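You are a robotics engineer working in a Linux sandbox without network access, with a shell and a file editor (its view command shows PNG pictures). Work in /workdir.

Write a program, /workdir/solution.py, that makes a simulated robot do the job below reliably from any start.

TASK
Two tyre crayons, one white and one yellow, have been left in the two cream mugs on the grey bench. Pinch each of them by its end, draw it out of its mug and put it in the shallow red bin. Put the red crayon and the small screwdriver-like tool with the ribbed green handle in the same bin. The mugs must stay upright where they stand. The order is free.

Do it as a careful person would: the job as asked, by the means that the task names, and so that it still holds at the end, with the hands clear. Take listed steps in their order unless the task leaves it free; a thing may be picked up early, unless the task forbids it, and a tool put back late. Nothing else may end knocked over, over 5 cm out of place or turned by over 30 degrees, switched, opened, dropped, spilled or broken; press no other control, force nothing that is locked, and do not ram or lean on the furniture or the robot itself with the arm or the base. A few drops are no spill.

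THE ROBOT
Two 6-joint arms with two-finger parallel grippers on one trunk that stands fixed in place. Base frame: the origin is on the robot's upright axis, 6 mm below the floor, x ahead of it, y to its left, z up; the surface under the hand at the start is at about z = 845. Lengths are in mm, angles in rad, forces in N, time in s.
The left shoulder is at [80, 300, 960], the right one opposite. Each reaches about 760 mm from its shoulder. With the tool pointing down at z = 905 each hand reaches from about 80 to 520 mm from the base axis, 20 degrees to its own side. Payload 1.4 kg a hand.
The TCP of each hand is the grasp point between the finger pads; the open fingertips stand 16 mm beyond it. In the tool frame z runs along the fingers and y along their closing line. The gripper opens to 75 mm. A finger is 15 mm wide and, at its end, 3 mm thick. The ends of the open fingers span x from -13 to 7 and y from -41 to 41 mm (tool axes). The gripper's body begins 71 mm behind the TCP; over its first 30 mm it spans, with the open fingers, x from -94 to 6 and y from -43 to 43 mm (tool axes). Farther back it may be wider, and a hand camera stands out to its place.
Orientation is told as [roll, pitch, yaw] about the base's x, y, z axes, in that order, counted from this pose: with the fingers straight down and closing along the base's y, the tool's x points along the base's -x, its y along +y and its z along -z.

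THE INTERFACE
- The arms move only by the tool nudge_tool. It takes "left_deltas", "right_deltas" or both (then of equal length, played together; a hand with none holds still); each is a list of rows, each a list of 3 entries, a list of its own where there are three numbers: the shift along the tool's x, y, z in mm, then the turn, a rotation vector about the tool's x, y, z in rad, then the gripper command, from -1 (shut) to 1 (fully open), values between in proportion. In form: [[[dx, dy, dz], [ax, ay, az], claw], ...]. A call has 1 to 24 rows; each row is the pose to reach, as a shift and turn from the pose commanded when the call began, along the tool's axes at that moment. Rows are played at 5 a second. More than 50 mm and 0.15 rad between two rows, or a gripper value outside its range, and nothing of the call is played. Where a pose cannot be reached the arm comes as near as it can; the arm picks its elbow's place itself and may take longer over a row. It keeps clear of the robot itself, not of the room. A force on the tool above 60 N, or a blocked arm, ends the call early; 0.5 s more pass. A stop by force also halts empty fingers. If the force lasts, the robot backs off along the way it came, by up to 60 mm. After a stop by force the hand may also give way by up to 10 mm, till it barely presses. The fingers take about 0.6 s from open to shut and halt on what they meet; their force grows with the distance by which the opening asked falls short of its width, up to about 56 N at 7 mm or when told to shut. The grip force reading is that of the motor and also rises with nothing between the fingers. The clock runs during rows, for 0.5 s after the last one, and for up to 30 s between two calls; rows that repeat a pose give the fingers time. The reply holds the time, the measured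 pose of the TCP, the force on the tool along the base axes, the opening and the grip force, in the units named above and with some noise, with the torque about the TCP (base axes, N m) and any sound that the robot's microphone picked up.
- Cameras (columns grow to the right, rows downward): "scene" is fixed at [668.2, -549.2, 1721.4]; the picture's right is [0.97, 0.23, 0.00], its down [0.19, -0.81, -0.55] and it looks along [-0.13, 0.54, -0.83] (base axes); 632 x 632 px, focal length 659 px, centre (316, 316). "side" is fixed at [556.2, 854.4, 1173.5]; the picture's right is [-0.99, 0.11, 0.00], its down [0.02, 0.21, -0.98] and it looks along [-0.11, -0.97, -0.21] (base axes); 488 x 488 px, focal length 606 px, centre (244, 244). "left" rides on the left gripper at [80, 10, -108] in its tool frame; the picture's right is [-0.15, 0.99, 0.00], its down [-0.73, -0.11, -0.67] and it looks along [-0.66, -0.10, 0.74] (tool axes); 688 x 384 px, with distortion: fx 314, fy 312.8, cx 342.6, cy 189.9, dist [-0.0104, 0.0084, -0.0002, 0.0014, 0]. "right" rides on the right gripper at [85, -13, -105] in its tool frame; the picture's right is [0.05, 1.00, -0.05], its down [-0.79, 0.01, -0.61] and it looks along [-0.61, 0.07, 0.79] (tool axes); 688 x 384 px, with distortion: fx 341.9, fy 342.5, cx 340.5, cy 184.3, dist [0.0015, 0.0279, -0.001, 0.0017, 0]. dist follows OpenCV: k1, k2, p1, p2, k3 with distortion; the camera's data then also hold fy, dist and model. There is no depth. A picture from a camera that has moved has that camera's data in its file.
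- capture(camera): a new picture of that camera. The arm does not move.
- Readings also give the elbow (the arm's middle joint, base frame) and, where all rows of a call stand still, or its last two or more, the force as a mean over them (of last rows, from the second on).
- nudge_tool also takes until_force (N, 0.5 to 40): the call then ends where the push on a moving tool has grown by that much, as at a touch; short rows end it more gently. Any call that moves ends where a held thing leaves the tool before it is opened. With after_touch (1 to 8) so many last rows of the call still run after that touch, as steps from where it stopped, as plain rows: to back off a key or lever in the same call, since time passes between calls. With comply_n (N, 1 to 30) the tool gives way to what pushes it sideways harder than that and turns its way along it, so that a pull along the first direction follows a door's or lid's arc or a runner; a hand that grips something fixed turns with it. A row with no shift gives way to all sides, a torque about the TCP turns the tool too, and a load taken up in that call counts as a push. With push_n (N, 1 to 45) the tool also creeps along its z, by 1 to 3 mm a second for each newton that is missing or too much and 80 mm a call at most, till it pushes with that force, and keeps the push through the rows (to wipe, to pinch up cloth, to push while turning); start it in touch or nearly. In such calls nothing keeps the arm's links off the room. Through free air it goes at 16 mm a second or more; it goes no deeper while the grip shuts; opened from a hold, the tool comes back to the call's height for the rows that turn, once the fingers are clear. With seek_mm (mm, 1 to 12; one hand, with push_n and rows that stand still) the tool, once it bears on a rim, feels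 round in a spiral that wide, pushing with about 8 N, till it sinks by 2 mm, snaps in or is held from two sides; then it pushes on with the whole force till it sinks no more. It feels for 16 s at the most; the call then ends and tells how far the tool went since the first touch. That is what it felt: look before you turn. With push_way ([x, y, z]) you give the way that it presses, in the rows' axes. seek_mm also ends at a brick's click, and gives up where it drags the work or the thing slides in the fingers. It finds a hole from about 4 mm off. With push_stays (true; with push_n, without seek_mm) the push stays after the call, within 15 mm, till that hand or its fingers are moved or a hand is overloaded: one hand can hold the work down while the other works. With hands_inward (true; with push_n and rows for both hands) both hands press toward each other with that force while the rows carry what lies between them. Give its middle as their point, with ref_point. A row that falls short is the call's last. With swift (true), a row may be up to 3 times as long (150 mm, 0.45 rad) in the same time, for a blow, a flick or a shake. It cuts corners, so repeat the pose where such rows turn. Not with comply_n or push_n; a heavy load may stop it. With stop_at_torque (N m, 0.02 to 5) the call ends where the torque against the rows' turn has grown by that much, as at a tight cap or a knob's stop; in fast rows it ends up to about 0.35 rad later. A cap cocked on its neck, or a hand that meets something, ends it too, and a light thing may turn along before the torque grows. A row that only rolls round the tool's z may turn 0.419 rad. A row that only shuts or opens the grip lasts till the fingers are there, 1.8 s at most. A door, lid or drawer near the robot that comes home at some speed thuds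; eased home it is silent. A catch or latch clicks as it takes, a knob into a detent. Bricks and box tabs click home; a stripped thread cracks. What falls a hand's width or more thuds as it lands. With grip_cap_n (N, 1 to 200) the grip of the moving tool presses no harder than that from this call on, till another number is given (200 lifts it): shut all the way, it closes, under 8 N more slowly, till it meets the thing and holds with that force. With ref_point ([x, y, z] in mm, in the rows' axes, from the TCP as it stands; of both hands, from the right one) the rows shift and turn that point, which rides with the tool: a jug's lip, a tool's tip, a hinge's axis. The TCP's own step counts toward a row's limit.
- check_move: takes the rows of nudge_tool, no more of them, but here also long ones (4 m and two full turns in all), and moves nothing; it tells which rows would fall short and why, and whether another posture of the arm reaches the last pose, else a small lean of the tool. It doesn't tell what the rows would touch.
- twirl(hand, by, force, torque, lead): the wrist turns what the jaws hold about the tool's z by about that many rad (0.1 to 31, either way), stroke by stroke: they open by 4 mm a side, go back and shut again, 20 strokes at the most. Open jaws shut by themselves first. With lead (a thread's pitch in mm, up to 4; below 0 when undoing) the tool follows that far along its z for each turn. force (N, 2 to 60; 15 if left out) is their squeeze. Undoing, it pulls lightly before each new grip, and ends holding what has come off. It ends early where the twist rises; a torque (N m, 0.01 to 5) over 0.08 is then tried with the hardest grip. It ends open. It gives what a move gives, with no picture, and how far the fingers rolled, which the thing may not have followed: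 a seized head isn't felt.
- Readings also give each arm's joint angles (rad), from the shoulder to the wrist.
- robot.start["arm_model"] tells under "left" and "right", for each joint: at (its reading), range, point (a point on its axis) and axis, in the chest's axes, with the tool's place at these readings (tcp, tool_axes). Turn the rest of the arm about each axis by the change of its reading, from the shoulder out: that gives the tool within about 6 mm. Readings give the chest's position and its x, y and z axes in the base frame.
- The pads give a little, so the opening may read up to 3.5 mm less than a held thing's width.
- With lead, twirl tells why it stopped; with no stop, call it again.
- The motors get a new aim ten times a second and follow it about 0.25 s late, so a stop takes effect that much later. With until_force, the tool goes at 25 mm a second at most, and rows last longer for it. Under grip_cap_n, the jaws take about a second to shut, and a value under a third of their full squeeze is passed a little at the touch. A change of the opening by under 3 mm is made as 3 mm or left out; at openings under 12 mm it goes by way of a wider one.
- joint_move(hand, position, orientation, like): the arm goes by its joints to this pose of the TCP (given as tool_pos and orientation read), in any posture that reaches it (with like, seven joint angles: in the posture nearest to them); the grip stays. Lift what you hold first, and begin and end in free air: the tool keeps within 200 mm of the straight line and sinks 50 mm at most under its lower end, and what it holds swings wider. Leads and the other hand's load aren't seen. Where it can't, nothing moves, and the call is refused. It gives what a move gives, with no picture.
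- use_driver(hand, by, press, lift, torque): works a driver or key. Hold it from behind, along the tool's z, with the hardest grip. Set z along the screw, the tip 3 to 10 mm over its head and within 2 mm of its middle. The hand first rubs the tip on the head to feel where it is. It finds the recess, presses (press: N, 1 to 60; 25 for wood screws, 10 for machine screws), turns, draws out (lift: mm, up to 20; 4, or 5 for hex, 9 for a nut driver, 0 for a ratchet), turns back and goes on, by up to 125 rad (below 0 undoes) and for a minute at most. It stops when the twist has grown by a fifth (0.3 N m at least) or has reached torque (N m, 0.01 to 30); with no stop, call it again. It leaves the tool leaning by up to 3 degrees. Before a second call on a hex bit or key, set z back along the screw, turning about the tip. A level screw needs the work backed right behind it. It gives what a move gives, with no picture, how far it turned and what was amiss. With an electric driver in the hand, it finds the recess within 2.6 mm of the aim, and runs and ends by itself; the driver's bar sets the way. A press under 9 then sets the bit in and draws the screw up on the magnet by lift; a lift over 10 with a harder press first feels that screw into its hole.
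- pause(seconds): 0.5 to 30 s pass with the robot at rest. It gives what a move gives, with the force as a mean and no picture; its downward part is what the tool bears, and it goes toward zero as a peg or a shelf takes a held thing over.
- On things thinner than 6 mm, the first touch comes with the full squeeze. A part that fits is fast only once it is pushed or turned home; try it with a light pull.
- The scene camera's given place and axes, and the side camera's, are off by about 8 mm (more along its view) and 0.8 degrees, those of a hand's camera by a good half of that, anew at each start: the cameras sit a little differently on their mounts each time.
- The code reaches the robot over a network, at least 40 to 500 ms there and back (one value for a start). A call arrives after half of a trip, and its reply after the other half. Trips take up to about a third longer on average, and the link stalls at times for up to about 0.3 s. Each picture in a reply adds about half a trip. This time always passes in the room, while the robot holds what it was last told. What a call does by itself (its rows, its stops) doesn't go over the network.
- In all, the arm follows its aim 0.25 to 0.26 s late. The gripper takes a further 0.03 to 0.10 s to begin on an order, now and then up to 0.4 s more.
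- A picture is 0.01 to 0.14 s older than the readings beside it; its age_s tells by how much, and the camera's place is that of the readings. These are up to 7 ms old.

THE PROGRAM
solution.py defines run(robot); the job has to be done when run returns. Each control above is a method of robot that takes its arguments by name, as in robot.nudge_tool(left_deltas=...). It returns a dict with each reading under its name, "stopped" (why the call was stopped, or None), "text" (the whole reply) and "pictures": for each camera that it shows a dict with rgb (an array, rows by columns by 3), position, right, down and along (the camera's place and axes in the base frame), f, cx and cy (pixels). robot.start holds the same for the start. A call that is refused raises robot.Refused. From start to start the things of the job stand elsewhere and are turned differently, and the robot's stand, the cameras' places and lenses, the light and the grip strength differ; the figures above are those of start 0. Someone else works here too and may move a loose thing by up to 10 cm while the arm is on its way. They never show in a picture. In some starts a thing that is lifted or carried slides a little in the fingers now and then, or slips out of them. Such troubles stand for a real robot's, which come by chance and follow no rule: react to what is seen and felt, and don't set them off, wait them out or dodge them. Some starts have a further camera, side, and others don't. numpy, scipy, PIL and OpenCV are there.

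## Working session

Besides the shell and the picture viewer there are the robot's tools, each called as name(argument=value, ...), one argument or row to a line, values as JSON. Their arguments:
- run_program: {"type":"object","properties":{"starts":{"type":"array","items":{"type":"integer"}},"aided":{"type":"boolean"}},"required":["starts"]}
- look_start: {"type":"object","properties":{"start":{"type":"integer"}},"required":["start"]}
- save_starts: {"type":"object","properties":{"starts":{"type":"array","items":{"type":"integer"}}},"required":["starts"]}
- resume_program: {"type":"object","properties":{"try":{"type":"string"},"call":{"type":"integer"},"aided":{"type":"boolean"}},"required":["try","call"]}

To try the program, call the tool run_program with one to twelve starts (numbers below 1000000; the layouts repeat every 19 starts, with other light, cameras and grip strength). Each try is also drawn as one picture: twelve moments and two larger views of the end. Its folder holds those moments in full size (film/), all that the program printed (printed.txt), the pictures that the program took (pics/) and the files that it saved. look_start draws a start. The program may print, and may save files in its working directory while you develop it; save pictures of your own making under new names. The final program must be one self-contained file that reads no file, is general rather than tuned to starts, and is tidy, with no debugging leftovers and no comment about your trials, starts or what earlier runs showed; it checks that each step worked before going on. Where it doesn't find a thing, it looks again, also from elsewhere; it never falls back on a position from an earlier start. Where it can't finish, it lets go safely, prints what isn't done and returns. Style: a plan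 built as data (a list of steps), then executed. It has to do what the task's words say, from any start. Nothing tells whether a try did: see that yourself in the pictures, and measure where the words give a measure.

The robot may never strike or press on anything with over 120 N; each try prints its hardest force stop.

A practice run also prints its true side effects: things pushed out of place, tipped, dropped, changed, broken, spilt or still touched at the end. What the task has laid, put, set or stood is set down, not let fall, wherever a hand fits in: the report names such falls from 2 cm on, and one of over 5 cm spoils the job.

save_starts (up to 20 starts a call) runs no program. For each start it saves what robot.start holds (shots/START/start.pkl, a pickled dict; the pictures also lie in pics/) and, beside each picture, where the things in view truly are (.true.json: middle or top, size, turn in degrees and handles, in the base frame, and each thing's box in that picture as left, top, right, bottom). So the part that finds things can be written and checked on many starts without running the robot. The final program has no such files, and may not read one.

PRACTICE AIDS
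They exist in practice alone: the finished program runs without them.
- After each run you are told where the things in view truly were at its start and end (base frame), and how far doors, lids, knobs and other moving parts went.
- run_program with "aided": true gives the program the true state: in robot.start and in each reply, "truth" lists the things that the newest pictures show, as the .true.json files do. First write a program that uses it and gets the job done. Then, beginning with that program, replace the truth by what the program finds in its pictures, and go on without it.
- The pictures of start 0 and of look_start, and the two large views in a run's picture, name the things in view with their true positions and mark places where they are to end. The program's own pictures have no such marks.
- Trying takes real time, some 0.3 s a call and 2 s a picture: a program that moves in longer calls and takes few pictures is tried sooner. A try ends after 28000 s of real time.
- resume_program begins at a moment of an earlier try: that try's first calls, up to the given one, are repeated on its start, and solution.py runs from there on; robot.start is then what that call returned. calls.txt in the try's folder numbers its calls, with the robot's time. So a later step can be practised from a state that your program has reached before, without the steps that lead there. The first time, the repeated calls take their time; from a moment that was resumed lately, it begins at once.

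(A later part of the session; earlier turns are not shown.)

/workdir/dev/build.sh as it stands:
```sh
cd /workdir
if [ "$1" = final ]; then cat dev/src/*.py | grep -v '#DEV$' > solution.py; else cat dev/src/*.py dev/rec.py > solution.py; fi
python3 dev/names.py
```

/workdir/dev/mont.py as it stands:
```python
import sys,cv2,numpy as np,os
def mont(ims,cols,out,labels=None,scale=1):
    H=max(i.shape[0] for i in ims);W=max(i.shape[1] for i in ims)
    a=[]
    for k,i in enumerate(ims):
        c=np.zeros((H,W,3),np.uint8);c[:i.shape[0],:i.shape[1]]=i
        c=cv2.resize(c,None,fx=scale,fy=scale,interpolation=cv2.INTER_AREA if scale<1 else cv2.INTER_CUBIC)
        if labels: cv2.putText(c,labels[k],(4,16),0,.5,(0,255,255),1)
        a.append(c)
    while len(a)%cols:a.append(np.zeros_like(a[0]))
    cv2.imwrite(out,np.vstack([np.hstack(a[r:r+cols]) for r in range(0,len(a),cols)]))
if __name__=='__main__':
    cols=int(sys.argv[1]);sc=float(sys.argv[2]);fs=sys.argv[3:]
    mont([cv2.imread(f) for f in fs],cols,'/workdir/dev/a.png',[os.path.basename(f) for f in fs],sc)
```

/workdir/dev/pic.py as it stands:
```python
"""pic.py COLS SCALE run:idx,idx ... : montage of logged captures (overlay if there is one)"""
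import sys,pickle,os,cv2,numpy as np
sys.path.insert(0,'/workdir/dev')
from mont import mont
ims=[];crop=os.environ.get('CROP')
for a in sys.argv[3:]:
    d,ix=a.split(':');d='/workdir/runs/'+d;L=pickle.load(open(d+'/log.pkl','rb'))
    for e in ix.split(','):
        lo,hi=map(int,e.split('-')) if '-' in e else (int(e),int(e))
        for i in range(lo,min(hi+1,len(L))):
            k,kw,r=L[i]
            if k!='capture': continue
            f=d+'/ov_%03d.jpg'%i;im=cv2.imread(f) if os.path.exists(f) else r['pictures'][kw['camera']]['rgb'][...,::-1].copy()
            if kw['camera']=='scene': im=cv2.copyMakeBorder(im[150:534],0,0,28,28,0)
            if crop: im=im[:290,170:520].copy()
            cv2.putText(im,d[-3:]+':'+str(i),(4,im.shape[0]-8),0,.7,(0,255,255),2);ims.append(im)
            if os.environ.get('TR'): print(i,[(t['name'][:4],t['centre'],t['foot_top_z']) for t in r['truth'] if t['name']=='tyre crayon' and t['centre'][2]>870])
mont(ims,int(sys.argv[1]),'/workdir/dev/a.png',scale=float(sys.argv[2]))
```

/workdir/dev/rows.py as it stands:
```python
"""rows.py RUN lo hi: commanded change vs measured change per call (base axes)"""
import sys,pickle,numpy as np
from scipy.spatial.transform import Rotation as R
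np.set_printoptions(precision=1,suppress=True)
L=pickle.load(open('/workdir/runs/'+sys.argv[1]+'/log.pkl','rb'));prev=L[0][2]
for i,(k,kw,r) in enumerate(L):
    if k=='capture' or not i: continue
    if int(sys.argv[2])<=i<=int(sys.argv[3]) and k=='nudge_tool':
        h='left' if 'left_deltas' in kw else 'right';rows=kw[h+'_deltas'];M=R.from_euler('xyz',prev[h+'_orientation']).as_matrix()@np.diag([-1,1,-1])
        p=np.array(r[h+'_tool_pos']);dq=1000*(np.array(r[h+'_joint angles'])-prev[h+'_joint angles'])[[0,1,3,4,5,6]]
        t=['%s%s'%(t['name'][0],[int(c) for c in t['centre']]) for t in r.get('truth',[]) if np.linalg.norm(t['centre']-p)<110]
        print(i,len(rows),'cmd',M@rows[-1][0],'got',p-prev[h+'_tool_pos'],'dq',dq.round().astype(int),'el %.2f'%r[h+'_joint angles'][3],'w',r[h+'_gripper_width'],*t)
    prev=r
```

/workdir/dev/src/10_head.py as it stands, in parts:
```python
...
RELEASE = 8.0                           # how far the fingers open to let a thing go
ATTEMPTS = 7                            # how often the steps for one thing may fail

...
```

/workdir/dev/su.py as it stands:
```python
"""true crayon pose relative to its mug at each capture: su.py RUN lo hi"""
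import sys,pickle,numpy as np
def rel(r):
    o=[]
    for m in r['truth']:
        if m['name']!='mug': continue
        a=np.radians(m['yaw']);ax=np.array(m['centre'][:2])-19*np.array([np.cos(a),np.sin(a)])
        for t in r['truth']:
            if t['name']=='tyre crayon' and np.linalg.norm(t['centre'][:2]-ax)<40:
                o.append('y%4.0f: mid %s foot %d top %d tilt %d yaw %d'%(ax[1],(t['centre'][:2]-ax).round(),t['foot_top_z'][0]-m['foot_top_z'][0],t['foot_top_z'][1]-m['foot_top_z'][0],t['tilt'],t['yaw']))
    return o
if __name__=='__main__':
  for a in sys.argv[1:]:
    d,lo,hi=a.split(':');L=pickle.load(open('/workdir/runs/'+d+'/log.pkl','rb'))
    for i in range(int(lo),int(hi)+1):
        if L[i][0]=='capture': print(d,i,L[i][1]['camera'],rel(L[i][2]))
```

```bash
cd /workdir; cat dev/tr.py; G='laying|rediscov|ASTRAY|EXC|^[ 0-9]+[a-z_]+:' python3 dev/tr.py 024 2>&1 | cut -c1-150 | head -120
```

```text
"""truth changes along an aided log, merged with the notes"""
import sys,pickle,numpy as np,re,glob,os
sys.path.insert(0,'/workdir/dev')
from su import rel
def lines(d,full=False):
    L=pickle.load(open(d+'/log.pkl','rb'));out=[];seen=[]
    for i,(k,kw,r) in enumerate(L):
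        if k not in('capture','start'):
            for l in r['text'].split('\n'):
                if re.search('sound|heard|thud',l): out.append((i,'%3d !!! %s'%(i,l[:100])))
            continue
        for t in r.get('truth',[]):
            if t['name'] in('mug','parts bin','oil filter'):
                c=np.array(t['centre']);m=sorted([s for s in seen if s[0]==t['name'] and np.linalg.norm(s[1]-c)<(50 if 'oil' in s[0] else 130)],key=lambda s:np.linalg.norm(s[1]-c))
                if not m: seen.append([t['name'],c])
                elif np.linalg.norm(m[0][1]-c)>2.5: out.append((i,'%3d !!! %s moved %s'%(i,t['name'],c-m[0][1])));m[0][1]=c
    N=[l.rstrip() for l in open(d+'/notes.txt') if l[:3].strip().isdigit()]
    for j,l in enumerate(N):
        i=int(l[:3]);r=L[i][2]
        if not full and ('settle' in l or 'watch' in l): continue
        if 'EST' in l and 'truth' in r: l+=' true '+' '.join(x[6:] for x in rel(r) if abs(float(x[1:5])-float(l.split('@')[1]))<40)
        if 'HELD' in l and 'truth' in r:
            e=np.array(l.split('[')[1].strip(']').split(),float);c=[np.array(t['centre'])-e for t in r['truth'] if t['name'] in('tyre crayon','valve core driver')]
            if c: l='%3d    HELD true-est %s'%(i,min(c,key=np.linalg.norm))
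        out.append((i,l.replace("'",'')))
    return sorted(out,key=lambda o:o[0])
if __name__=='__main__':
    lo,hi=(map(int,sys.argv[2:4]) if sys.argv[2:] else (0,9999))
    ds=sorted(glob.glob('/workdir/runs/'+sys.argv[1]+('' if 'start' in sys.argv[1] else '*')))
    for d in ds:
        for i,l in lines(d,bool(sys.argv[2:])):
            if lo<=i<=hi and re.search(os.environ.get('G',''),l): print((d.split('start')[1]+':' if len(ds)>1 else '')+re.sub(r'(?<=\S) +',' ',l.strip()).replace('. ',' ').replace('.]',']'))
100:59 laying cost 23 swing 42 fall 4 [ 3.88 -25.28 3.14 0 -0.81 0.07 0.01]
100:133 laying cost 23 swing 13 fall 11 [-5.37 27.49 -0.12 0.06 -0.45 0.21 0 ]
100:166 laying cost 16 swing 0 fall 0 [-5.61 -1.16 3.14 -0 0 0.12 0 ]
100:190 laying cost 27 swing 0 fall 1 [ -6.93 -13.65 3.14 -0 0 0.2 1.07]
101:96 laying cost 23 swing 19 fall 6 [12.12 7.3 3.67 -0.23 -0.45 0.12 0 ]
101:191 laying cost 50 swing 8 fall 14 [-18.36 -1.99 -0.78 -0.54 -0.43 0.29 0 ]
101:227 laying cost 28 swing 20 fall 9 [ 4.47 -29.98 3.33 0.04 -0.65 0.3 0 ]
101:244 ASTRAY None ["right hand out of reach, approached as far as the arm can: row 1 (row 1: the arm cant take that pose from this posture; short by
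101:253 rediscovered red crayon in left [341 370 841]
101:253 grasp: the red crayon has moved
101:267 laying cost 25 swing 0 fall 11 [-12.14 6.44 3.43 -0.16 0.25 0.29 0 ]
102:61 laying cost 24 swing 41 fall 6 [ -6.75 -25.95 0.17 -0.2 -0.84 0.11 0.01]
102:138 laying cost 25 swing 30 fall 8 [-7.47 23.92 -0.2 0.35 -0.68 0.16 0.01]
102:173 laying cost 13 swing 0 fall 4 [-2.25 -7.36 -0.02 0.18 -0.12 0.26 0.02]
102:192 rediscovered red crayon in left [382 459 849]
102:192 grasp: the red crayon has moved
102:204 laying cost 23 swing 0 fall 2 [-6.84 1.95 -0.21 0 -0.03 0.26 0 ]
103:60 laying cost 20 swing 0 fall 8 [18.34 1.44 2.41 -0.45 -0.16 0.3 0 ]
103:128 laying cost 22 swing 0 fall 12 [-17.56 -2 -0.69 0.13 -0.24 0.3 0 ]
103:157 laying cost 13 swing 0 fall 6 [ -2.14 -24.72 -0.15 0.25 -0.19 0.19 0 ]
103:179 laying cost 30 swing 0 fall 13 [-15.85 -7.11 -0.62 0.57 -0.25 0.29 0 ]
104:67 laying cost 23 swing 40 fall 4 [ 6.09 -29.24 3.11 0.09 -0.79 0.08 0 ]
104:146 laying cost 30 swing 47 fall 9 [-7.69 25.15 -0.18 0.39 -1 0.18 0.01]
104:168 laying cost 16 swing 0 fall 7 [-7.97 -5.39 -0.41 0.21 -0.23 0.29 0 ]
104:190 laying cost 26 swing 0 fall 2 [ 9.47 -13.8 -0.04 -0.01 -0.04 0.26 0.06]
105:106 laying cost 20 swing 23 fall 5 [ -5.71 -27.32 0 -0 -0.52 0.11 0 ]
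105:196 laying cost 20 swing 29 fall 3 [-5.55 18.61 -0 0 -0.56 0.06 0 ]
105:224 laying cost 13 swing 0 fall 3 [ 7.43 -7.35 0.01 0.16 0.03 0.14 2.19]
105:247 laying cost 23 swing 0 fall 1 [ 4.46 7.43 3.17 -0 0.01 0.2 0.08]
106:53 laying cost 24 swing 28 fall 5 [13.14 7.4 3.68 -0.19 -0.58 0.09 0.02]
106:128 laying cost 35 swing 34 fall 12 [-19.9 1.24 3.84 -0.27 -0.83 0.23 0.04]
106:141 ASTRAY stopped in row 9 (right hand): the held thing left the tool; the commanded pose is now the measured one []
106:157 laying cost 31 swing 0 fall 11 [21.71 3.42 2.35 0 -0.3 0.3 1.78]
106:177 laying cost 18 swing 0 fall 2 [ 2.32 4.75 0.54 0.04 -0.03 0.09 0.29]
107:130 laying cost 47 swing 12 fall 16 [-20.34 1.86 0.78 0.79 -0.51 0.3 0.76]
107:152 rediscovered red bin in scene [622 -69 861]
107:262 laying cost 37 swing 36 fall 14 [ 4.81 -28.32 3.07 0.65 -0.91 0.28 0 ]
107:288 rediscovered green tool in right [ 396 -272 853]
107:288 grasp: the green tool has moved
107:305 laying cost 24 swing 11 fall 9 [ 2.03 -6.2 3.75 -0.08 -0.47 0.28 0.01]
107:338 laying cost 48 swing 35 fall 12 [ 7.15 -12.89 0.15 -0.02 0.9 0.29 0 ]
107:354 ASTRAY None ["left hand out of reach, approached as far as the arm can: row 1 (row 1: the arm cant take that pose from this posture; short by 
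Traceback (most recent call last):
  File "/workdir/dev/tr.py", line 31, in <module>
    for i,l in lines(d,bool(sys.argv[2:])):
               ~~~~~^^^^^^^^^^^^^^^^^^^^^^
  File "/workdir/dev/tr.py", line 6, in lines
    L=pickle.load(open(d+'/log.pkl','rb'));out=[];seen=[]
                  ~~~~^^^^^^^^^^^^^^^^^^^
FileNotFoundError: [Errno 2] No such file or directory: '/workdir/runs/024_start108/log.pkl'
```

```bash
cd /workdir; mv runs/024_start108 runs/x024_start108; G='rediscov|ASTRAY|EXC|!!!|^[ 0-9]+[a-z_]+:' python3 dev/tr.py 024 2>&1 | cut -c1-330; python3 dev/rows.py 024_start101 240 246;  python3 dev/rows.py 024_start107 350 356
```

```text
101:244 ASTRAY None ["right hand out of reach, approached as far as the arm can: row 1 (row 1: the arm cant take that pose from this posture; short by 0.0 mm and 0.052 rad)"]
101:253 rediscovered red crayon in left [341 370 841]
101:253 grasp: the red crayon has moved
102:79 !!! parts bin moved [0 3 0]
102:192 rediscovered red crayon in left [382 459 849]
102:192 grasp: the red crayon has moved
105:200 !!! parts bin moved [-5 6 0]
105:202 !!! parts bin moved [-2 2 0]
105:215 !!! parts bin moved [ 5 -4 0]
106:141 ASTRAY stopped in row 9 (right hand): the held thing left the tool; the commanded pose is now the measured one []
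107:152 !!! parts bin moved [-6 -1 0]
107:152 rediscovered red bin in scene [622 -69 861]
107:217 !!! mug moved [ 3 -1 0]
107:280 !!! parts bin moved [2 2 0]
107:288 rediscovered green tool in right [ 396 -272 853]
107:288 grasp: the green tool has moved
107:354 ASTRAY None ["left hand out of reach, approached as far as the arm can: row 1 (row 1: the arm cant take that pose from this posture; short by 0.0 mm and 0.087 rad)"]
110:71 ASTRAY stopped in row 15 (left hand): the held thing left the tool; the commanded pose is now the measured one []
110:198 !!! parts bin moved [ 2 -2 0]
110:221 grasp: the fingers did not close on the red crayon
110:225 rediscovered red crayon in scene [529 262 843]
110:227 grasp: the red crayon has moved
110:253 !!! parts bin moved [1 5 0]
111:232 rediscovered green tool in right [ 508 -226 842]
111:232 grasp: the green tool has moved
111:235 rediscovered green tool in scene [ 477 -229 842]
111:288 !!! parts bin moved [-4 2 0]
240 2 cmd [-0. -0. -0.] got [0.1 0.2 0.3] dq [0 0 0 0 0 0] el 0.95 w 21.4 p[554, 88, 859] t[545, 73, 845] v[528, 107, 883] t[583, 74, 854]
241 6 cmd [  3.3   6.8 -17.3] got [ 5.6  7.1 -0.6] dq [  2  22 -29 -18  -2   9] el 0.92 w 21.4 p[554, 88, 859] t[545, 73, 845] v[534, 113, 884] t[583, 74, 854]
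242 1 cmd [ -2.1  -3.2 -10.3] got [ 0.7 -0.3 -0.3] dq [-2  0  2 -5 -2  0] el 0.92 w 21.4 p[554, 88, 859] t[545, 73, 845] v[535, 113, 884] t[583, 74, 854]
244 2 cmd [ 0. -0.  0.] got [-1.   1.2 -1.8] dq [ 4  0  8 -9  2  0] el 0.93 w 29.4 p[554, 88, 859] t[545, 73, 845] v[542, 119, 848] t[583, 74, 854]
246 9 cmd [-11.5 -17.1  71.3] got [-11.3 -13.7  63.1] dq [  -5 -118  -33  144    0   -2] el 0.90 w 29.4 p[554, 88, 859] t[545, 73, 845] v[542, 119, 848]
350 10 cmd [ 18.1  -5.  -31. ] got [ 20.6  -9.  -18.8] dq [  -9  119 -129  -10   -9   -6] el 0.89 w 14.4 t[634, -58, 881] p[631, -69, 870] t[653, -86, 857] v[630, -66, 860] t[637, -39, 857]
351 1 cmd [-2.4  2.  -9.4] got [ 0.5 -0.7 -0.8] dq [  0   1   5 -12   0   0] el 0.90 w 14.4 t[635, -59, 881] p[631, -69, 870] t[653, -86, 857] v[632, -67, 860] t[637, -39, 857]
352 1 cmd [-2.8  2.6 -8.7] got [ 0.2  0.2 -0.4] dq [ 0  2 -5  5  0  0] el 0.89 w 14.4 t[635, -59, 881] p[631, -69, 870] t[653, -86, 857] v[632, -67, 860] t[637, -39, 857]
354 2 cmd [ 0. -0. -0.] got [ 1.3 -1.6  4. ] dq [  0  -3  -2 -11   0   0] el 0.89 w 24.7 t[635, -54, 869] p[631, -69, 870] t[653, -86, 857] v[629, -72, 860] t[638, -38, 857]
356 9 cmd [-32.6  11.8  66.4] got [-28.9  12.5  59.4] dq [  12 -205  145   58    1    6] el 1.03 w 24.7 t[633, -50, 863] p[631, -69, 870]
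```

```bash
cd /workdir; cat > dev/ends.py <<'E'
"""ends.py RUNPREFIX: the bin in the last scene picture of each try"""
import sys,glob,json,cv2,numpy as np
sys.path.insert(0,'/workdir/dev')
from mont import mont
ims=[];names=[]
for a in sys.argv[1:]:
  for d in sorted(glob.glob('/workdir/runs/'+a+'*')):
    f=sorted(glob.glob(d+'/pics/*_scene.png'),key=lambda f:int(f.split('/')[-1].split('_')[0]))[-1];im=cv2.imread(f);b,g,r=np.moveaxis(np.log(cv2.GaussianBlur(im,(0,0),1)+8.0),-1,0)
    m=((r-g>.55)&(g-b<.4)).astype(np.uint8);n,l,s,c=cv2.connectedComponentsWithStats(cv2.morphologyEx(m,cv2.MORPH_CLOSE,np.ones((9,9))))
    k=1+s[1:,4].argmax();x,y,w,h=s[k,:4];z=int(max(w,h)*1.25)
    ims.append(cv2.resize(cv2.getRectSubPix(im,(z,z),(x+w/2,y+h/2)),(300,300),interpolation=cv2.INTER_CUBIC));names.append(d.split('start')[1])
mont(ims,4,'/workdir/dev/a.png',names)
E
python3 dev/ends.py 024 025
```

```text
(no output)
```

View /workdir/dev/a.png

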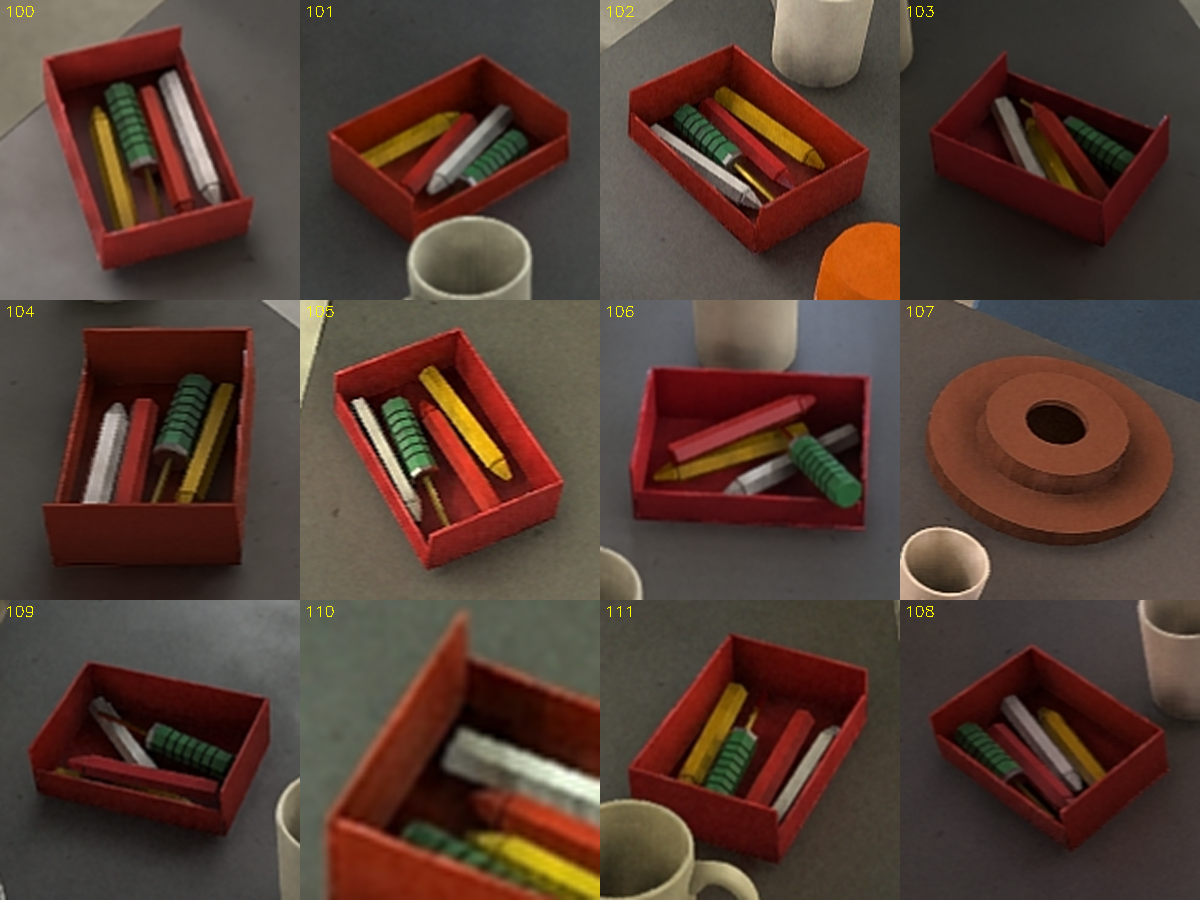

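```bash
cd /workdir; sed -i 's/^ATTEMPTS = 7 /ATTEMPTS = 9 /' dev/src/10_head.py; sh dev/build.sh; rm -rf runs/00[2-9]_* runs/01[0-3]_*
```

```text
1745 lines
```

run_program(
  starts=[112,113,114,115,116,117,118,122,126,128],
  aided=true,
)

```text
start 112: the program ran to its end; ended at 356 s after 202 calls; force stops 0; side effects: none; picture: runs/026_start112/film.png
truly, at the start (base frame, mm): tyre crayon middle [378.0, 289.0, 855.0], turned -31.0 degrees; parts bin middle [495.0, 54.0, 871.0], turned -169.0 degrees; tyre crayon middle [557.0, 253.0, 906.0], turned -142.0 degrees; valve core driver middle [550.0, -237.0, 858.0], turned 111.0 degrees; tyre crayon middle [569.0, -100.0, 911.0], turned -43.0 degrees; mug middle [569.0, 242.0, 894.0], turned -60.0 degrees; mug middle [593.0, -89.0, 894.0], turned -6.0 degrees; funnel middle [477.0, -470.0, 909.0], turned 95.0 degrees; brake disc middle [498.0, 520.0, 870.0], turned -137.0 degrees; oil filter middle [789.0, -178.0, 893.0], turned -90.0 degrees; oil filter middle [777.0, 141.0, 893.0], turned -119.0 degrees; oil filter middle [814.0, 280.0, 893.0], turned -41.0 degrees; motor oil bottle middle [713.0, -574.0, 958.0], turned 107.0 degrees; oil filter middle [761.0, -43.0, 893.0], turned -38.0 degrees
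truly, at the end (base frame, mm): tyre crayon middle [496.0, 75.0, 857.0], turned 11.0 degrees; parts bin middle [495.0, 54.0, 871.0], turned -169.0 degrees; tyre crayon middle [493.0, 24.0, 857.0], turned 18.0 degrees; valve core driver middle [492.0, 54.0, 860.0], turned 15.0 degrees; tyre crayon middle [503.0, 97.0, 857.0], turned 11.0 degrees; mug middle [571.0, 242.0, 894.0], turned -60.0 degrees; mug middle [593.0, -89.0, 894.0], turned -6.0 degrees; funnel middle [477.0, -470.0, 909.0], turned 95.0 degrees; brake disc middle [498.0, 520.0, 870.0], turned -137.0 degrees

start 113: the program ran to its end; ended at 416 s after 225 calls; force stops 0; side effects: none; picture: runs/026_start113/film.png
truly, at the start (base frame, mm): tyre crayon middle [492.0, 324.0, 843.0], turned -24.0 degrees; parts bin middle [493.0, 19.0, 859.0], turned 31.0 degrees; tyre crayon middle [441.0, 167.0, 899.0], turned 170.0 degrees; valve core driver middle [537.0, -263.0, 845.0], turned -51.0 degrees; tyre crayon middle [678.0, -57.0, 897.0], turned 137.0 degrees; mug middle [444.0, 188.0, 882.0], turned 126.0 degrees; mug middle [705.0, -58.0, 882.0], turned 26.0 degrees; funnel middle [618.0, -442.0, 897.0], turned 112.0 degrees; brake disc middle [641.0, 540.0, 857.0], turned -73.0 degrees; oil filter middle [811.0, -183.0, 881.0], turned -77.0 degrees; motor oil bottle middle [788.0, -507.0, 946.0], turned 71.0 degrees
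truly, at the end (base frame, mm): tyre crayon middle [490.0, 4.0, 845.0], turned -129.0 degrees; parts bin middle [493.0, 19.0, 859.0], turned 31.0 degrees; tyre crayon middle [483.0, 53.0, 845.0], turned -157.0 degrees; valve core driver middle [470.0, 26.0, 852.0], turned 62.0 degrees; tyre crayon middle [512.0, -16.0, 845.0], turned 34.0 degrees; mug middle [444.0, 188.0, 882.0], turned 126.0 degrees; mug middle [703.0, -57.0, 882.0], turned 26.0 degrees; funnel middle [618.0, -442.0, 897.0], turned 112.0 degrees

start 114: the program ran to its end; ended at 790 s after 381 calls; force stops 0; side effects: none; picture: runs/026_start114/film.png
truly, at the start (base frame, mm): tyre crayon middle [516.0, 230.0, 854.0], turned -119.0 degrees; parts bin middle [660.0, 54.0, 870.0], turned -5.0 degrees; tyre crayon middle [587.0, 175.0, 908.0], turned -104.0 degrees; valve core driver middle [716.0, -286.0, 856.0], turned -143.0 degrees; tyre crayon middle [699.0, -119.0, 909.0], turned -83.0 degrees; mug middle [612.0, 189.0, 893.0], turned 10.0 degrees; mug middle [677.0, -110.0, 893.0], turned -160.0 degrees; funnel middle [407.0, -516.0, 908.0], turned 63.0 degrees; brake disc middle [542.0, 530.0, 868.0], turned -106.0 degrees; motor oil bottle middle [657.0, -576.0, 957.0], turned 102.0 degrees; oil filter middle [786.0, 210.0, 892.0], turned -91.0 degrees; lid middle [657.0, -576.0, 1061.0], turned 102.0 degrees
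truly, at the end (base frame, mm): tyre crayon middle [708.0, 75.0, 871.0], turned -155.0 degrees; parts bin middle [681.0, 65.0, 870.0], turned -9.0 degrees; tyre crayon middle [703.0, 51.0, 856.0], turned -151.0 degrees; valve core driver middle [693.0, 36.0, 873.0], turned 157.0 degrees; tyre crayon middle [654.0, 68.0, 865.0], turned -68.0 degrees; mug middle [613.0, 189.0, 893.0], turned 11.0 degrees; mug middle [678.0, -110.0, 893.0], turned -160.0 degrees; funnel middle [407.0, -516.0, 908.0], turned 63.0 degrees; brake disc middle [542.0, 530.0, 868.0], turned -106.0 degrees
confirm: the yellow crayon is not to be seen in the bin
locate: the yellow crayon was not found

start 115: the program ran to its end; ended at 412 s after 218 calls; force stops 0; side effects: none; picture: runs/026_start115/film.png
truly, at the start (base frame, mm): tyre crayon middle [474.0, 386.0, 844.0], turned -35.0 degrees; parts bin middle [489.0, 111.0, 860.0], turned -166.0 degrees; tyre crayon middle [530.0, 247.0, 900.0], turned -124.0 degrees; valve core driver middle [523.0, -215.0, 847.0], turned 70.0 degrees; tyre crayon middle [505.0, -10.0, 895.0], turned -74.0 degrees; mug middle [515.0, 259.0, 883.0], turned 163.0 degrees; mug middle [492.0, -17.0, 883.0], turned -140.0 degrees; funnel middle [525.0, -443.0, 898.0], turned 44.0 degrees; oil filter middle [626.0, -137.0, 882.0], turned -92.0 degrees; motor oil bottle middle [638.0, -460.0, 947.0], turned 96.0 degrees; brake disc middle [574.0, 624.0, 859.0], turned -98.0 degrees; lid middle [638.0, -460.0, 1051.0], turned 96.0 degrees; shop rag middle [506.0, -650.0, 837.0], its own corners [[625.0, -708.0, 837.0], [625.0, -706.0, 838.0], [386.0, -699.0, 838.0], [385.0, -701.0, 837.0]], 51% lying open; oil filter middle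 [644.0, -1.0, 882.0], turned -52.0 degrees; oil can middle [775.0, -390.0, 929.0], turned -46.0 degrees; oil filter middle [643.0, 350.0, 882.0], turned -107.0 degrees
truly, at the end (base frame, mm): tyre crayon middle [492.0, 134.0, 861.0], turned 12.0 degrees; parts bin middle [488.0, 112.0, 860.0], turned -166.0 degrees; tyre crayon middle [485.0, 77.0, 846.0], turned 17.0 degrees; valve core driver middle [485.0, 101.0, 849.0], turned -3.0 degrees; tyre crayon middle [500.0, 131.0, 846.0], turned 160.0 degrees; mug middle [515.0, 259.0, 883.0], turned 163.0 degrees; mug middle [491.0, -17.0, 883.0], turned -140.0 degrees; funnel middle [525.0, -443.0, 898.0], turned 44.0 degrees; lid middle [638.0, -460.0, 1051.0], turned 96.0 degrees; oil filter middle [643.0, 350.0, 882.0], turned -107.0 degrees; motor oil bottle middle [638.0, -460.0, 947.0], turned 96.0 degrees; oil filter middle [626.0, -137.0, 882.0], turned -92.0 degrees

start 116: the program ran to its end; ended at 437 s after 281 calls; force stops 0; side effects: none; picture: runs/026_start116/film.png
truly, at the start (base frame, mm): tyre crayon middle [521.0, 208.0, 841.0], turned -174.0 degrees; parts bin middle [670.0, -19.0, 856.0], turned -82.0 degrees; tyre crayon middle [479.0, 53.0, 896.0], turned -119.0 degrees; valve core driver middle [399.0, -269.0, 843.0], turned 179.0 degrees; tyre crayon middle [593.0, -235.0, 896.0], turned 122.0 degrees; mug middle [494.0, 54.0, 880.0], turned -52.0 degrees; mug middle [615.0, -234.0, 880.0], turned 49.0 degrees; funnel middle [410.0, -560.0, 895.0], turned 142.0 degrees; motor oil bottle middle [567.0, -560.0, 944.0], turned 71.0 degrees; brake disc middle [647.0, 536.0, 855.0], turned -75.0 degrees; oil can middle [708.0, -476.0, 925.0],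 turned -141.0 degrees; lid middle [567.0, -560.0, 1048.0], turned 71.0 degrees; oil filter middle [818.0, -311.0, 879.0], turned -47.0 degrees; oil filter middle [815.0, 226.0, 879.0], turned -132.0 degrees; shop rag middle [430.0, -736.0, 834.0], its own corners [[546.0, -801.0, 833.0], [546.0, -798.0, 835.0], [308.0, -777.0, 835.0], [307.0, -779.0, 833.0]], 51% lying open; oil filter middle [830.0, -208.0, 879.0], turned -140.0 degrees
truly, at the end (base frame, mm): tyre crayon middle [692.0, -11.0, 842.0], turned 95.0 degrees; parts bin middle [673.0, -18.0, 856.0], turned -85.0 degrees; tyre crayon middle [657.0, -11.0, 842.0], turned -90.0 degrees; valve core driver middle [712.0, -20.0, 845.0], turned -85.0 degrees; tyre crayon middle [640.0, -13.0, 842.0], turned -90.0 degrees; mug middle [494.0, 54.0, 880.0], turned -52.0 degrees; mug middle [615.0, -234.0, 880.0], turned 49.0 degrees; funnel middle [410.0, -560.0, 895.0], turned 142.0 degrees; lid middle [567.0, -560.0, 1048.0], turned 71.0 degrees; motor oil bottle middle [567.0, -560.0, 944.0], turned 71.0 degrees
grasp: the red crayon has moved

start 117: the program ran to its end; ended at 622 s after 334 calls; force stops 0; side effects: none; picture: runs/026_start117/film.png
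truly, at the start (base frame, mm): tyre crayon middle [542.0, 252.0, 851.0], turned -133.0 degrees; parts bin middle [465.0, 38.0, 867.0], turned 99.0 degrees; tyre crayon middle [659.0, 161.0, 901.0], turned 175.0 degrees; valve core driver middle [548.0, -351.0, 853.0], turned -6.0 degrees; tyre crayon middle [481.0, -167.0, 901.0], turned 116.0 degrees; mug middle [665.0, 144.0, 890.0], turned -86.0 degrees; mug middle [492.0, -158.0, 890.0], turned 52.0 degrees; funnel middle [415.0, -481.0, 905.0], turned 69.0 degrees; brake disc middle [580.0, 520.0, 865.0], turned -47.0 degrees; motor oil bottle middle [605.0, -515.0, 954.0], turned 36.0 degrees; lid middle [605.0, -515.0, 1058.0], turned 36.0 degrees; oil filter middle [775.0, -167.0, 889.0], turned -133.0 degrees; shop rag middle [452.0, -706.0, 844.0], its own corners [[568.0, -773.0, 843.0], [567.0, -771.0, 845.0], [330.0, -746.0, 845.0], [328.0, -748.0, 843.0]], 51% lying open; oil filter middle [827.0, -303.0, 889.0], turned -95.0 degrees
truly, at the end (base frame, mm): tyre crayon middle [437.0, 37.0, 853.0], turned 84.0 degrees; parts bin middle [467.0, 38.0, 867.0], turned 97.0 degrees; tyre crayon middle [463.0, 18.0, 853.0], turned 74.0 degrees; valve core driver middle [490.0, 37.0, 855.0], turned 87.0 degrees; tyre crayon middle [508.0, 56.0, 853.0], turned -83.0 degrees; mug middle [664.0, 143.0, 890.0], turned -86.0 degrees; mug middle [488.0, -155.0, 890.0], turned 54.0 degrees; funnel middle [415.0, -481.0, 905.0], turned 69.0 degrees; lid middle [605.0, -515.0, 1058.0], turned 36.0 degrees; motor oil bottle middle [605.0, -515.0, 954.0], turned 36.0 degrees; brake disc middle [580.0, 520.0, 865.0], turned -47.0 degrees
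grasp: the fingers did not close on the red crayon

start 118: the program ran to its end; ended at 427 s after 222 calls; force stops 0; side effects: none; picture: runs/026_start118/film.png
truly, at the start (base frame, mm): tyre crayon middle [509.0, 271.0, 842.0], turned 174.0 degrees; parts bin middle [577.0, 0.0, 857.0], turned -178.0 degrees; tyre crayon middle [484.0, 206.0, 898.0], turned -16.0 degrees; valve core driver middle [484.0, -241.0, 844.0], turned -155.0 degrees; tyre crayon middle [653.0, -164.0, 897.0], turned 20.0 degrees; mug middle [468.0, 191.0, 881.0], turned -102.0 degrees; mug middle [644.0, -189.0, 881.0], turned -84.0 degrees; funnel middle [516.0, -507.0, 896.0], turned 65.0 degrees; oil filter middle [733.0, -287.0, 880.0], turned -128.0 degrees; brake disc middle [589.0, 495.0, 856.0], turned -149.0 degrees; motor oil bottle middle [591.0, -614.0, 945.0], turned 72.0 degrees; lid middle [591.0, -614.0, 1049.0], turned 72.0 degrees; oil filter middle [800.0, -163.0, 880.0], turned -124.0 degrees; oil can middle [732.0, -531.0, 926.0], turned -74.0 degrees
truly, at the end (base frame, mm): tyre crayon middle [577.0, 11.0, 844.0], turned -169.0 degrees; parts bin middle [586.0, 20.0, 857.0], turned 179.0 degrees; tyre crayon middle [588.0, -7.0, 844.0], turned 10.0 degrees; valve core driver middle [582.0, 41.0, 846.0], turned 180.0 degrees; tyre crayon middle [583.0, 60.0, 844.0], turned -1.0 degrees; mug middle [468.0, 191.0, 881.0], turned -102.0 degrees; mug middle [644.0, -188.0, 881.0], turned -84.0 degrees; funnel middle [516.0, -507.0, 896.0], turned 65.0 degrees; brake disc middle [589.0, 495.0, 856.0], turned -149.0 degrees; lid middle [591.0, -614.0, 1049.0], turned 72.0 degrees

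start 122: the program ran to its end; ended at 446 s after 267 calls; force stops 0; side effects: none; picture: runs/026_start122/film.png
truly, at the start (base frame, mm): tyre crayon middle [474.0, 255.0, 840.0], turned -128.0 degrees; parts bin middle [571.0, -26.0, 856.0], turned -48.0 degrees; tyre crayon middle [618.0, 218.0, 896.0], turned 122.0 degrees; valve core driver middle [513.0, -356.0, 843.0], turned -36.0 degrees; tyre crayon middle [683.0, -198.0, 890.0], turned 97.0 degrees; mug middle [639.0, 215.0, 879.0], turned 23.0 degrees; mug middle [697.0, -190.0, 879.0], turned 45.0 degrees; brake disc middle [562.0, 517.0, 855.0], turned -101.0 degrees; funnel middle [570.0, -535.0, 894.0], turned 89.0 degrees; oil filter middle [803.0, 300.0, 878.0], turned -136.0 degrees
truly, at the end (base frame, mm): tyre crayon middle [595.0, -45.0, 855.0], turned 84.0 degrees; parts bin middle [571.0, -27.0, 856.0], turned -48.0 degrees; tyre crayon middle [566.0, -17.0, 842.0], turned -74.0 degrees; valve core driver middle [551.0, -44.0, 845.0], turned -57.0 degrees; tyre crayon middle [604.0, -9.0, 842.0], turned 132.0 degrees; mug middle [639.0, 215.0, 879.0], turned 23.0 degrees; mug middle [696.0, -189.0, 879.0], turned 45.0 degrees; brake disc middle [562.0, 517.0, 855.0], turned -101.0 degrees; funnel middle [570.0, -535.0, 894.0], turned 89.0 degrees

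start 126: the program ran to its end; ended at 758 s after 348 calls; force stops 0; side effects: none; picture: runs/026_start126/film.png
truly, at the start (base frame, mm): tyre crayon middle [486.0, 258.0, 855.0], turned 136.0 degrees; parts bin middle [635.0, -70.0, 870.0], turned 149.0 degrees; tyre crayon middle [676.0, 200.0, 911.0], turned -6.0 degrees; valve core driver middle [406.0, -235.0, 858.0], turned -104.0 degrees; tyre crayon middle [666.0, -247.0, 906.0], turned -94.0 degrees; mug middle [667.0, 180.0, 894.0], turned -80.0 degrees; mug middle [653.0, -250.0, 894.0], turned -153.0 degrees; funnel middle [537.0, -562.0, 909.0], turned 99.0 degrees; brake disc middle [684.0, 470.0, 870.0], turned -57.0 degrees; oil filter middle [789.0, -318.0, 893.0], turned -111.0 degrees; oil filter middle [776.0, 157.0, 893.0], turned -117.0 degrees
truly, at the end (base frame, mm): tyre crayon middle [622.0, -91.0, 866.0], turned 157.0 degrees; parts bin middle [635.0, -69.0, 870.0], turned 149.0 degrees; tyre crayon middle [627.0, -70.0, 857.0], turned -3.0 degrees; valve core driver middle [641.0, -50.0, 865.0], turned -47.0 degrees; tyre crayon middle [626.0, -110.0, 857.0], turned 150.0 degrees; mug middle [667.0, 180.0, 894.0], turned -80.0 degrees; mug middle [662.0, -237.0, 894.0], turned -149.0 degrees; funnel middle [537.0, -562.0, 909.0], turned 99.0 degrees
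stand_up: the right arm was stopped: stopped in row 2 (right hand): the held thing left the tool; the commanded pose is now the measured one
stand_up: the right arm was stopped: stopped in row 2 (right hand): the held thing left the tool; the commanded pose is now the measured one
stand_up: the right arm was stopped: stopped in row 3 (right hand): the held thing left the tool; the commanded pose is now the measured one
stand_up: the right arm was stopped: stopped in row 2 (right hand): the held thing left the tool; the commanded pose is now the measured one
grasp: the red crayon has moved

start 128: the program ran to its end; ended at 401 s after 234 calls; force stops 0; side effects: none; picture: runs/026_start128/film.png
truly, at the start (base frame, mm): tyre crayon middle [596.0, 336.0, 857.0], turned 102.0 degrees; parts bin middle [591.0, -17.0, 873.0], turned 128.0 degrees; tyre crayon middle [561.0, 174.0, 908.0], turned 7.0 degrees; valve core driver middle [438.0, -251.0, 860.0], turned 169.0 degrees; tyre crayon middle [683.0, -222.0, 908.0], turned -118.0 degrees; mug middle [559.0, 190.0, 896.0], turned 82.0 degrees; mug middle [668.0, -220.0, 896.0], turned -174.0 degrees; funnel middle [544.0, -534.0, 911.0], turned 58.0 degrees; motor oil bottle middle [704.0, -507.0, 960.0], turned 143.0 degrees; brake disc middle [638.0, 596.0, 872.0], turned -49.0 degrees; lid middle [704.0, -507.0, 1064.0], turned 143.0 degrees; oil filter middle [831.0, -216.0, 895.0], turned -100.0 degrees
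truly, at the end (base frame, mm): tyre crayon middle [607.0, -12.0, 874.0], turned -53.0 degrees; parts bin middle [591.0, -18.0, 873.0], turned 127.0 degrees; tyre crayon middle [602.0, -39.0, 859.0], turned 90.0 degrees; valve core driver middle [629.0, -5.0, 862.0], turned 122.0 degrees; tyre crayon middle [561.0, -18.0, 859.0], turned -77.0 degrees; mug middle [559.0, 191.0, 896.0], turned 82.0 degrees; mug middle [668.0, -221.0, 896.0], turned -174.0 degrees; funnel middle [544.0, -534.0, 911.0], turned 58.0 degrees
```

```bash
cd /workdir; G='laying|in bin|rediscov|ASTRAY|EXC|!!!|^[ 0-9]+[a-z_]+:' python3 dev/tr.py 026_start114 2>&1 | cut -c1-130; echo; G='laying|rediscov|ASTRAY|EXC|!!!|^[ 0-9]+[a-z_]+:' python3 dev/tr.py 026_start118 2>&1 | cut -c1-130
```

```text
104 rediscovered left mug in left [ 748 -167 892]
116 laying cost 36 swing 18 fall 14 [15.13 -2.33 3.94 0.66 -0.59 0.28 0 ]
119 rediscovered left mug in left [ 690 -112 892]
133 in bin white crayon scene merit 0.73 [24 -9 21]
195 laying cost 54 swing 40 fall 15 [-23.28 -0.91 -0.78 0.8 -1 0.3 0 ]
206 !!! parts bin moved [21 11 0]
223 confirm: the yellow crayon is not to be seen in the bin
269 locate: the yellow crayon was not found
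311 in bin white crayon right merit 0.04 [-1 0 27]
311 in bin yellow crayon right merit 0.11 [ 8 -32 18]
319 rediscovered red bin in right [679 58 864]
319 in bin white crayon right merit 0.05 [26 7 11]
319 in bin yellow crayon right merit 0.47 [ 26 -20 18]
335 laying cost 53 swing 0 fall 14 [ -2.52 -19.59 2.93 -0.8 -0.2 0.27 7.51]
348 in bin yellow crayon scene merit 0.69 [-14 -3 21]
348 in bin white crayon scene merit 0.19 [30 -3 11]
348 in bin green tool scene merit 0.37 [ 44 -17 14]
362 laying cost 68 swing 11 fall 22 [ 7.86 0.44 3.89 0.72 -0.49 0.3 6.64]
379 in bin green tool scene merit 0.27 [ 34 -22 14]
379 in bin yellow crayon scene merit 0.55 [-14 -7 11]
379 in bin white crayon scene merit 0.20 [36 -5 18]
379 in bin red crayon scene merit 0.52 [18 13 21]

63 laying cost 29 swing 24 fall 10 [10.37 6.77 3.66 -0.69 -0.61 0.19 0 ]
145 laying cost 44 swing 42 fall 13 [ 6.42 -19.38 2.88 0.59 -1 0.27 0 ]
157 !!! parts bin moved [8 6 0]
161 rediscovered red bin in scene [564 3 854]
174 laying cost 33 swing 18 fall 11 [ 6.33 -21.91 0 -0.4 0.57 0.25 0.01]
194 !!! parts bin moved [0 3 0]
194 rediscovered red bin in scene [564 7 854]
205 laying cost 31 swing 0 fall 12 [9.61 0.78 0.25 0.52 0.28 0.29 0.01]
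207 rediscovered right mug in left [ 616 -179 882]
220 !!! parts bin moved [ 1 11 0]
220 rediscovered red bin in scene [564 17 854]
```

```bash
cd /workdir; python3 dev/tr.py 026_start114 98 120 | cut -c1-140;  python3 dev/tr.py 026_start114 195 225 | cut -c1-140; python3 dev/rows.py 026_start114 196 212 | cut -c1-190; python3 dev/pic.py 3 0.62 026_start114:104,197-223
```

```text
98 watch white crayon {red bin: 0.72, left mu: 0.62, right m: 1.0, white c: 0.0} [-0.9 0.5 -0.5]
102 settle 4 [ 2.6 -1.4 5 ] [-0.8 0.3 -0.1] [2 1 3 3 3 1]
104 rediscovered left mug in left [ 748 -167 892]
104 watch white crayon {red bin: 0.98, left mu: 0.0, right m: 0.95, white c: 0.0} [-0.7 3 -0.5]
109 settle 4 [1.2 0.2 1.3] [-0.6 0.3 0.7] [ 2 -1 -0 2 -5 -1]
110 watch white crayon {red bin: 0.91, left mu: 0.8, right m: 0.93, white c: 0.0} [-0.4 2.8 -0.5]
114 settle 4 [-0.1 0.1 1.1] [-0.3 -0.1 -0 ] [ 3 -6 -2 6 -5 -1]
115 width 14.5 expected 16.2
116 laying cost 36 swing 18 fall 14 [15.13 -2.33 3.94 0.66 -0.59 0.28 0 ]
119 rediscovered left mug in left [ 690 -112 892]
119 watch red bin {red bin: 0.81, left mu: 0.0, green t: 0.0} [-0.9 -1.9 -0 ]
119 HELD true-est [ 2 10 3]
119 held 0.9024390243902439 [-0.4 -0.06 -0.03 0 0.01 0.01] 14.5
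195 laying cost 54 swing 40 fall 15 [-23.28 -0.91 -0.78 0.8 -1 0.3 0 ]
197 watch red bin {red bin: 0.8, left mu: 0.79, green t: 0.88} [-0.1 0.2 -0 ]
197 HELD true-est [1 6 2]
197 held 0.925 [-2.3 -0.38 -1.29 -0 0.01 0 ] 15.8
199 watch red bin {red bin: 0.86, left mu: 0.81, green t: 0.94} [-0.7 1 -0.1]
199 settle 0 [ 0.8 1.1 -0.4] [ 0.8 1.1 -0.4] [ 7 12 10 -17 7 6]
201 watch red bin {red bin: 0.87, left mu: 0.58} [-0.8 1.4 -0.1]
203 settle 2 [ 1.9 -0.9 -0.2] [ 0.3 -0.6 0.3] [ 1 16 2 -2 0 -1]
205 settle 0 [ -6.5 -7.2 -27.5] [ -6.5 -7.2 -27.5] [ -6 44 -11 60 7 -16]
205 width 16.2
206 !!! parts bin moved [21 11 0]
223 confirm: the yellow crayon is not to be seen in the bin
225 view right (-30, 0, 170) tilt 0.85 awk 1
196 18 cmd [-74.4 135.6 -84.6] got [-75.9 133.5 -70.2] dq [ 272  -15  209   56  398 1355] el 1.07 w 15.8 t[604, 49, 957]
198 8 cmd [ -0.3   1.7 -46.5] got [  0.9   2.3 -42.1] dq [   4   22  137 -162    2    0] el 1.21 w 15.8 p[660, 53, 870] t[605, 51, 915]
200 8 cmd [ -1.7   1.5 -24.5] got [ -1.2   2.6 -22.5] dq [  3  23  48 -72  -2  -2] el 1.26 w 15.8 p[660, 53, 870] t[684, 42, 856] t[604, 53, 892]
202 1 cmd [ 1.7 -0.9 -0.1] got [ 1.4  0.1 -0.2] dq [  0  -2  13 -23   0   0] el 1.27 w 15.8 p[660, 53, 870] t[684, 42, 856] t[605, 54, 892]
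203 1 cmd [ 0.5 -0.9  0. ] got [ 0.2 -0.4 -0.3] dq [-1  2 -2  0  0  0] el 1.27 w 15.8 p[660, 53, 870] t[684, 42, 856] t[605, 54, 892]
204 2 cmd [-0. -0.  0.] got [-0.3  0.5  0. ] dq [1 0 0 0 2 0] el 1.27 w 16.0 p[660, 53, 870] t[684, 42, 856] t[605, 54, 892]
205 15 cmd [ 56.9   1.1 -31.8] got [62.1 10.4 -5.9] dq [ -45  255 -386   49  -49  -21] el 0.88 w 16.2 p[681, 65, 870] t[703, 53, 856] t[667, 69, 889]
207 2 cmd [ 0. -0.  0.] got [ -5.4  -4.6 -20.4] dq [-2 21 -3 42  0 -7] el 0.88 w 24.2 p[681, 66, 870] t[703, 54, 856] t[676, 64, 867]
208 9 cmd [-37.6 -15.4  76.4] got [-34.1 -18.9  54.4] dq [   0 -253  249    0    2   -2] el 1.13 w 24.2 p[681, 66, 870] t[673, 63, 867]
209 21 cmd [-334.6 -321.5  115.6] got [-334.9 -321.   122.9] dq [ -499 -1475   920   677  -185 -1264] el 2.05 w 24.2
211 10 cmd [  -4.4 -111.4    5.9] got [  -6.8 -109.6    2.4] dq [ 450  419 -391  349   -7  -10] el 1.66 w 3.0
```

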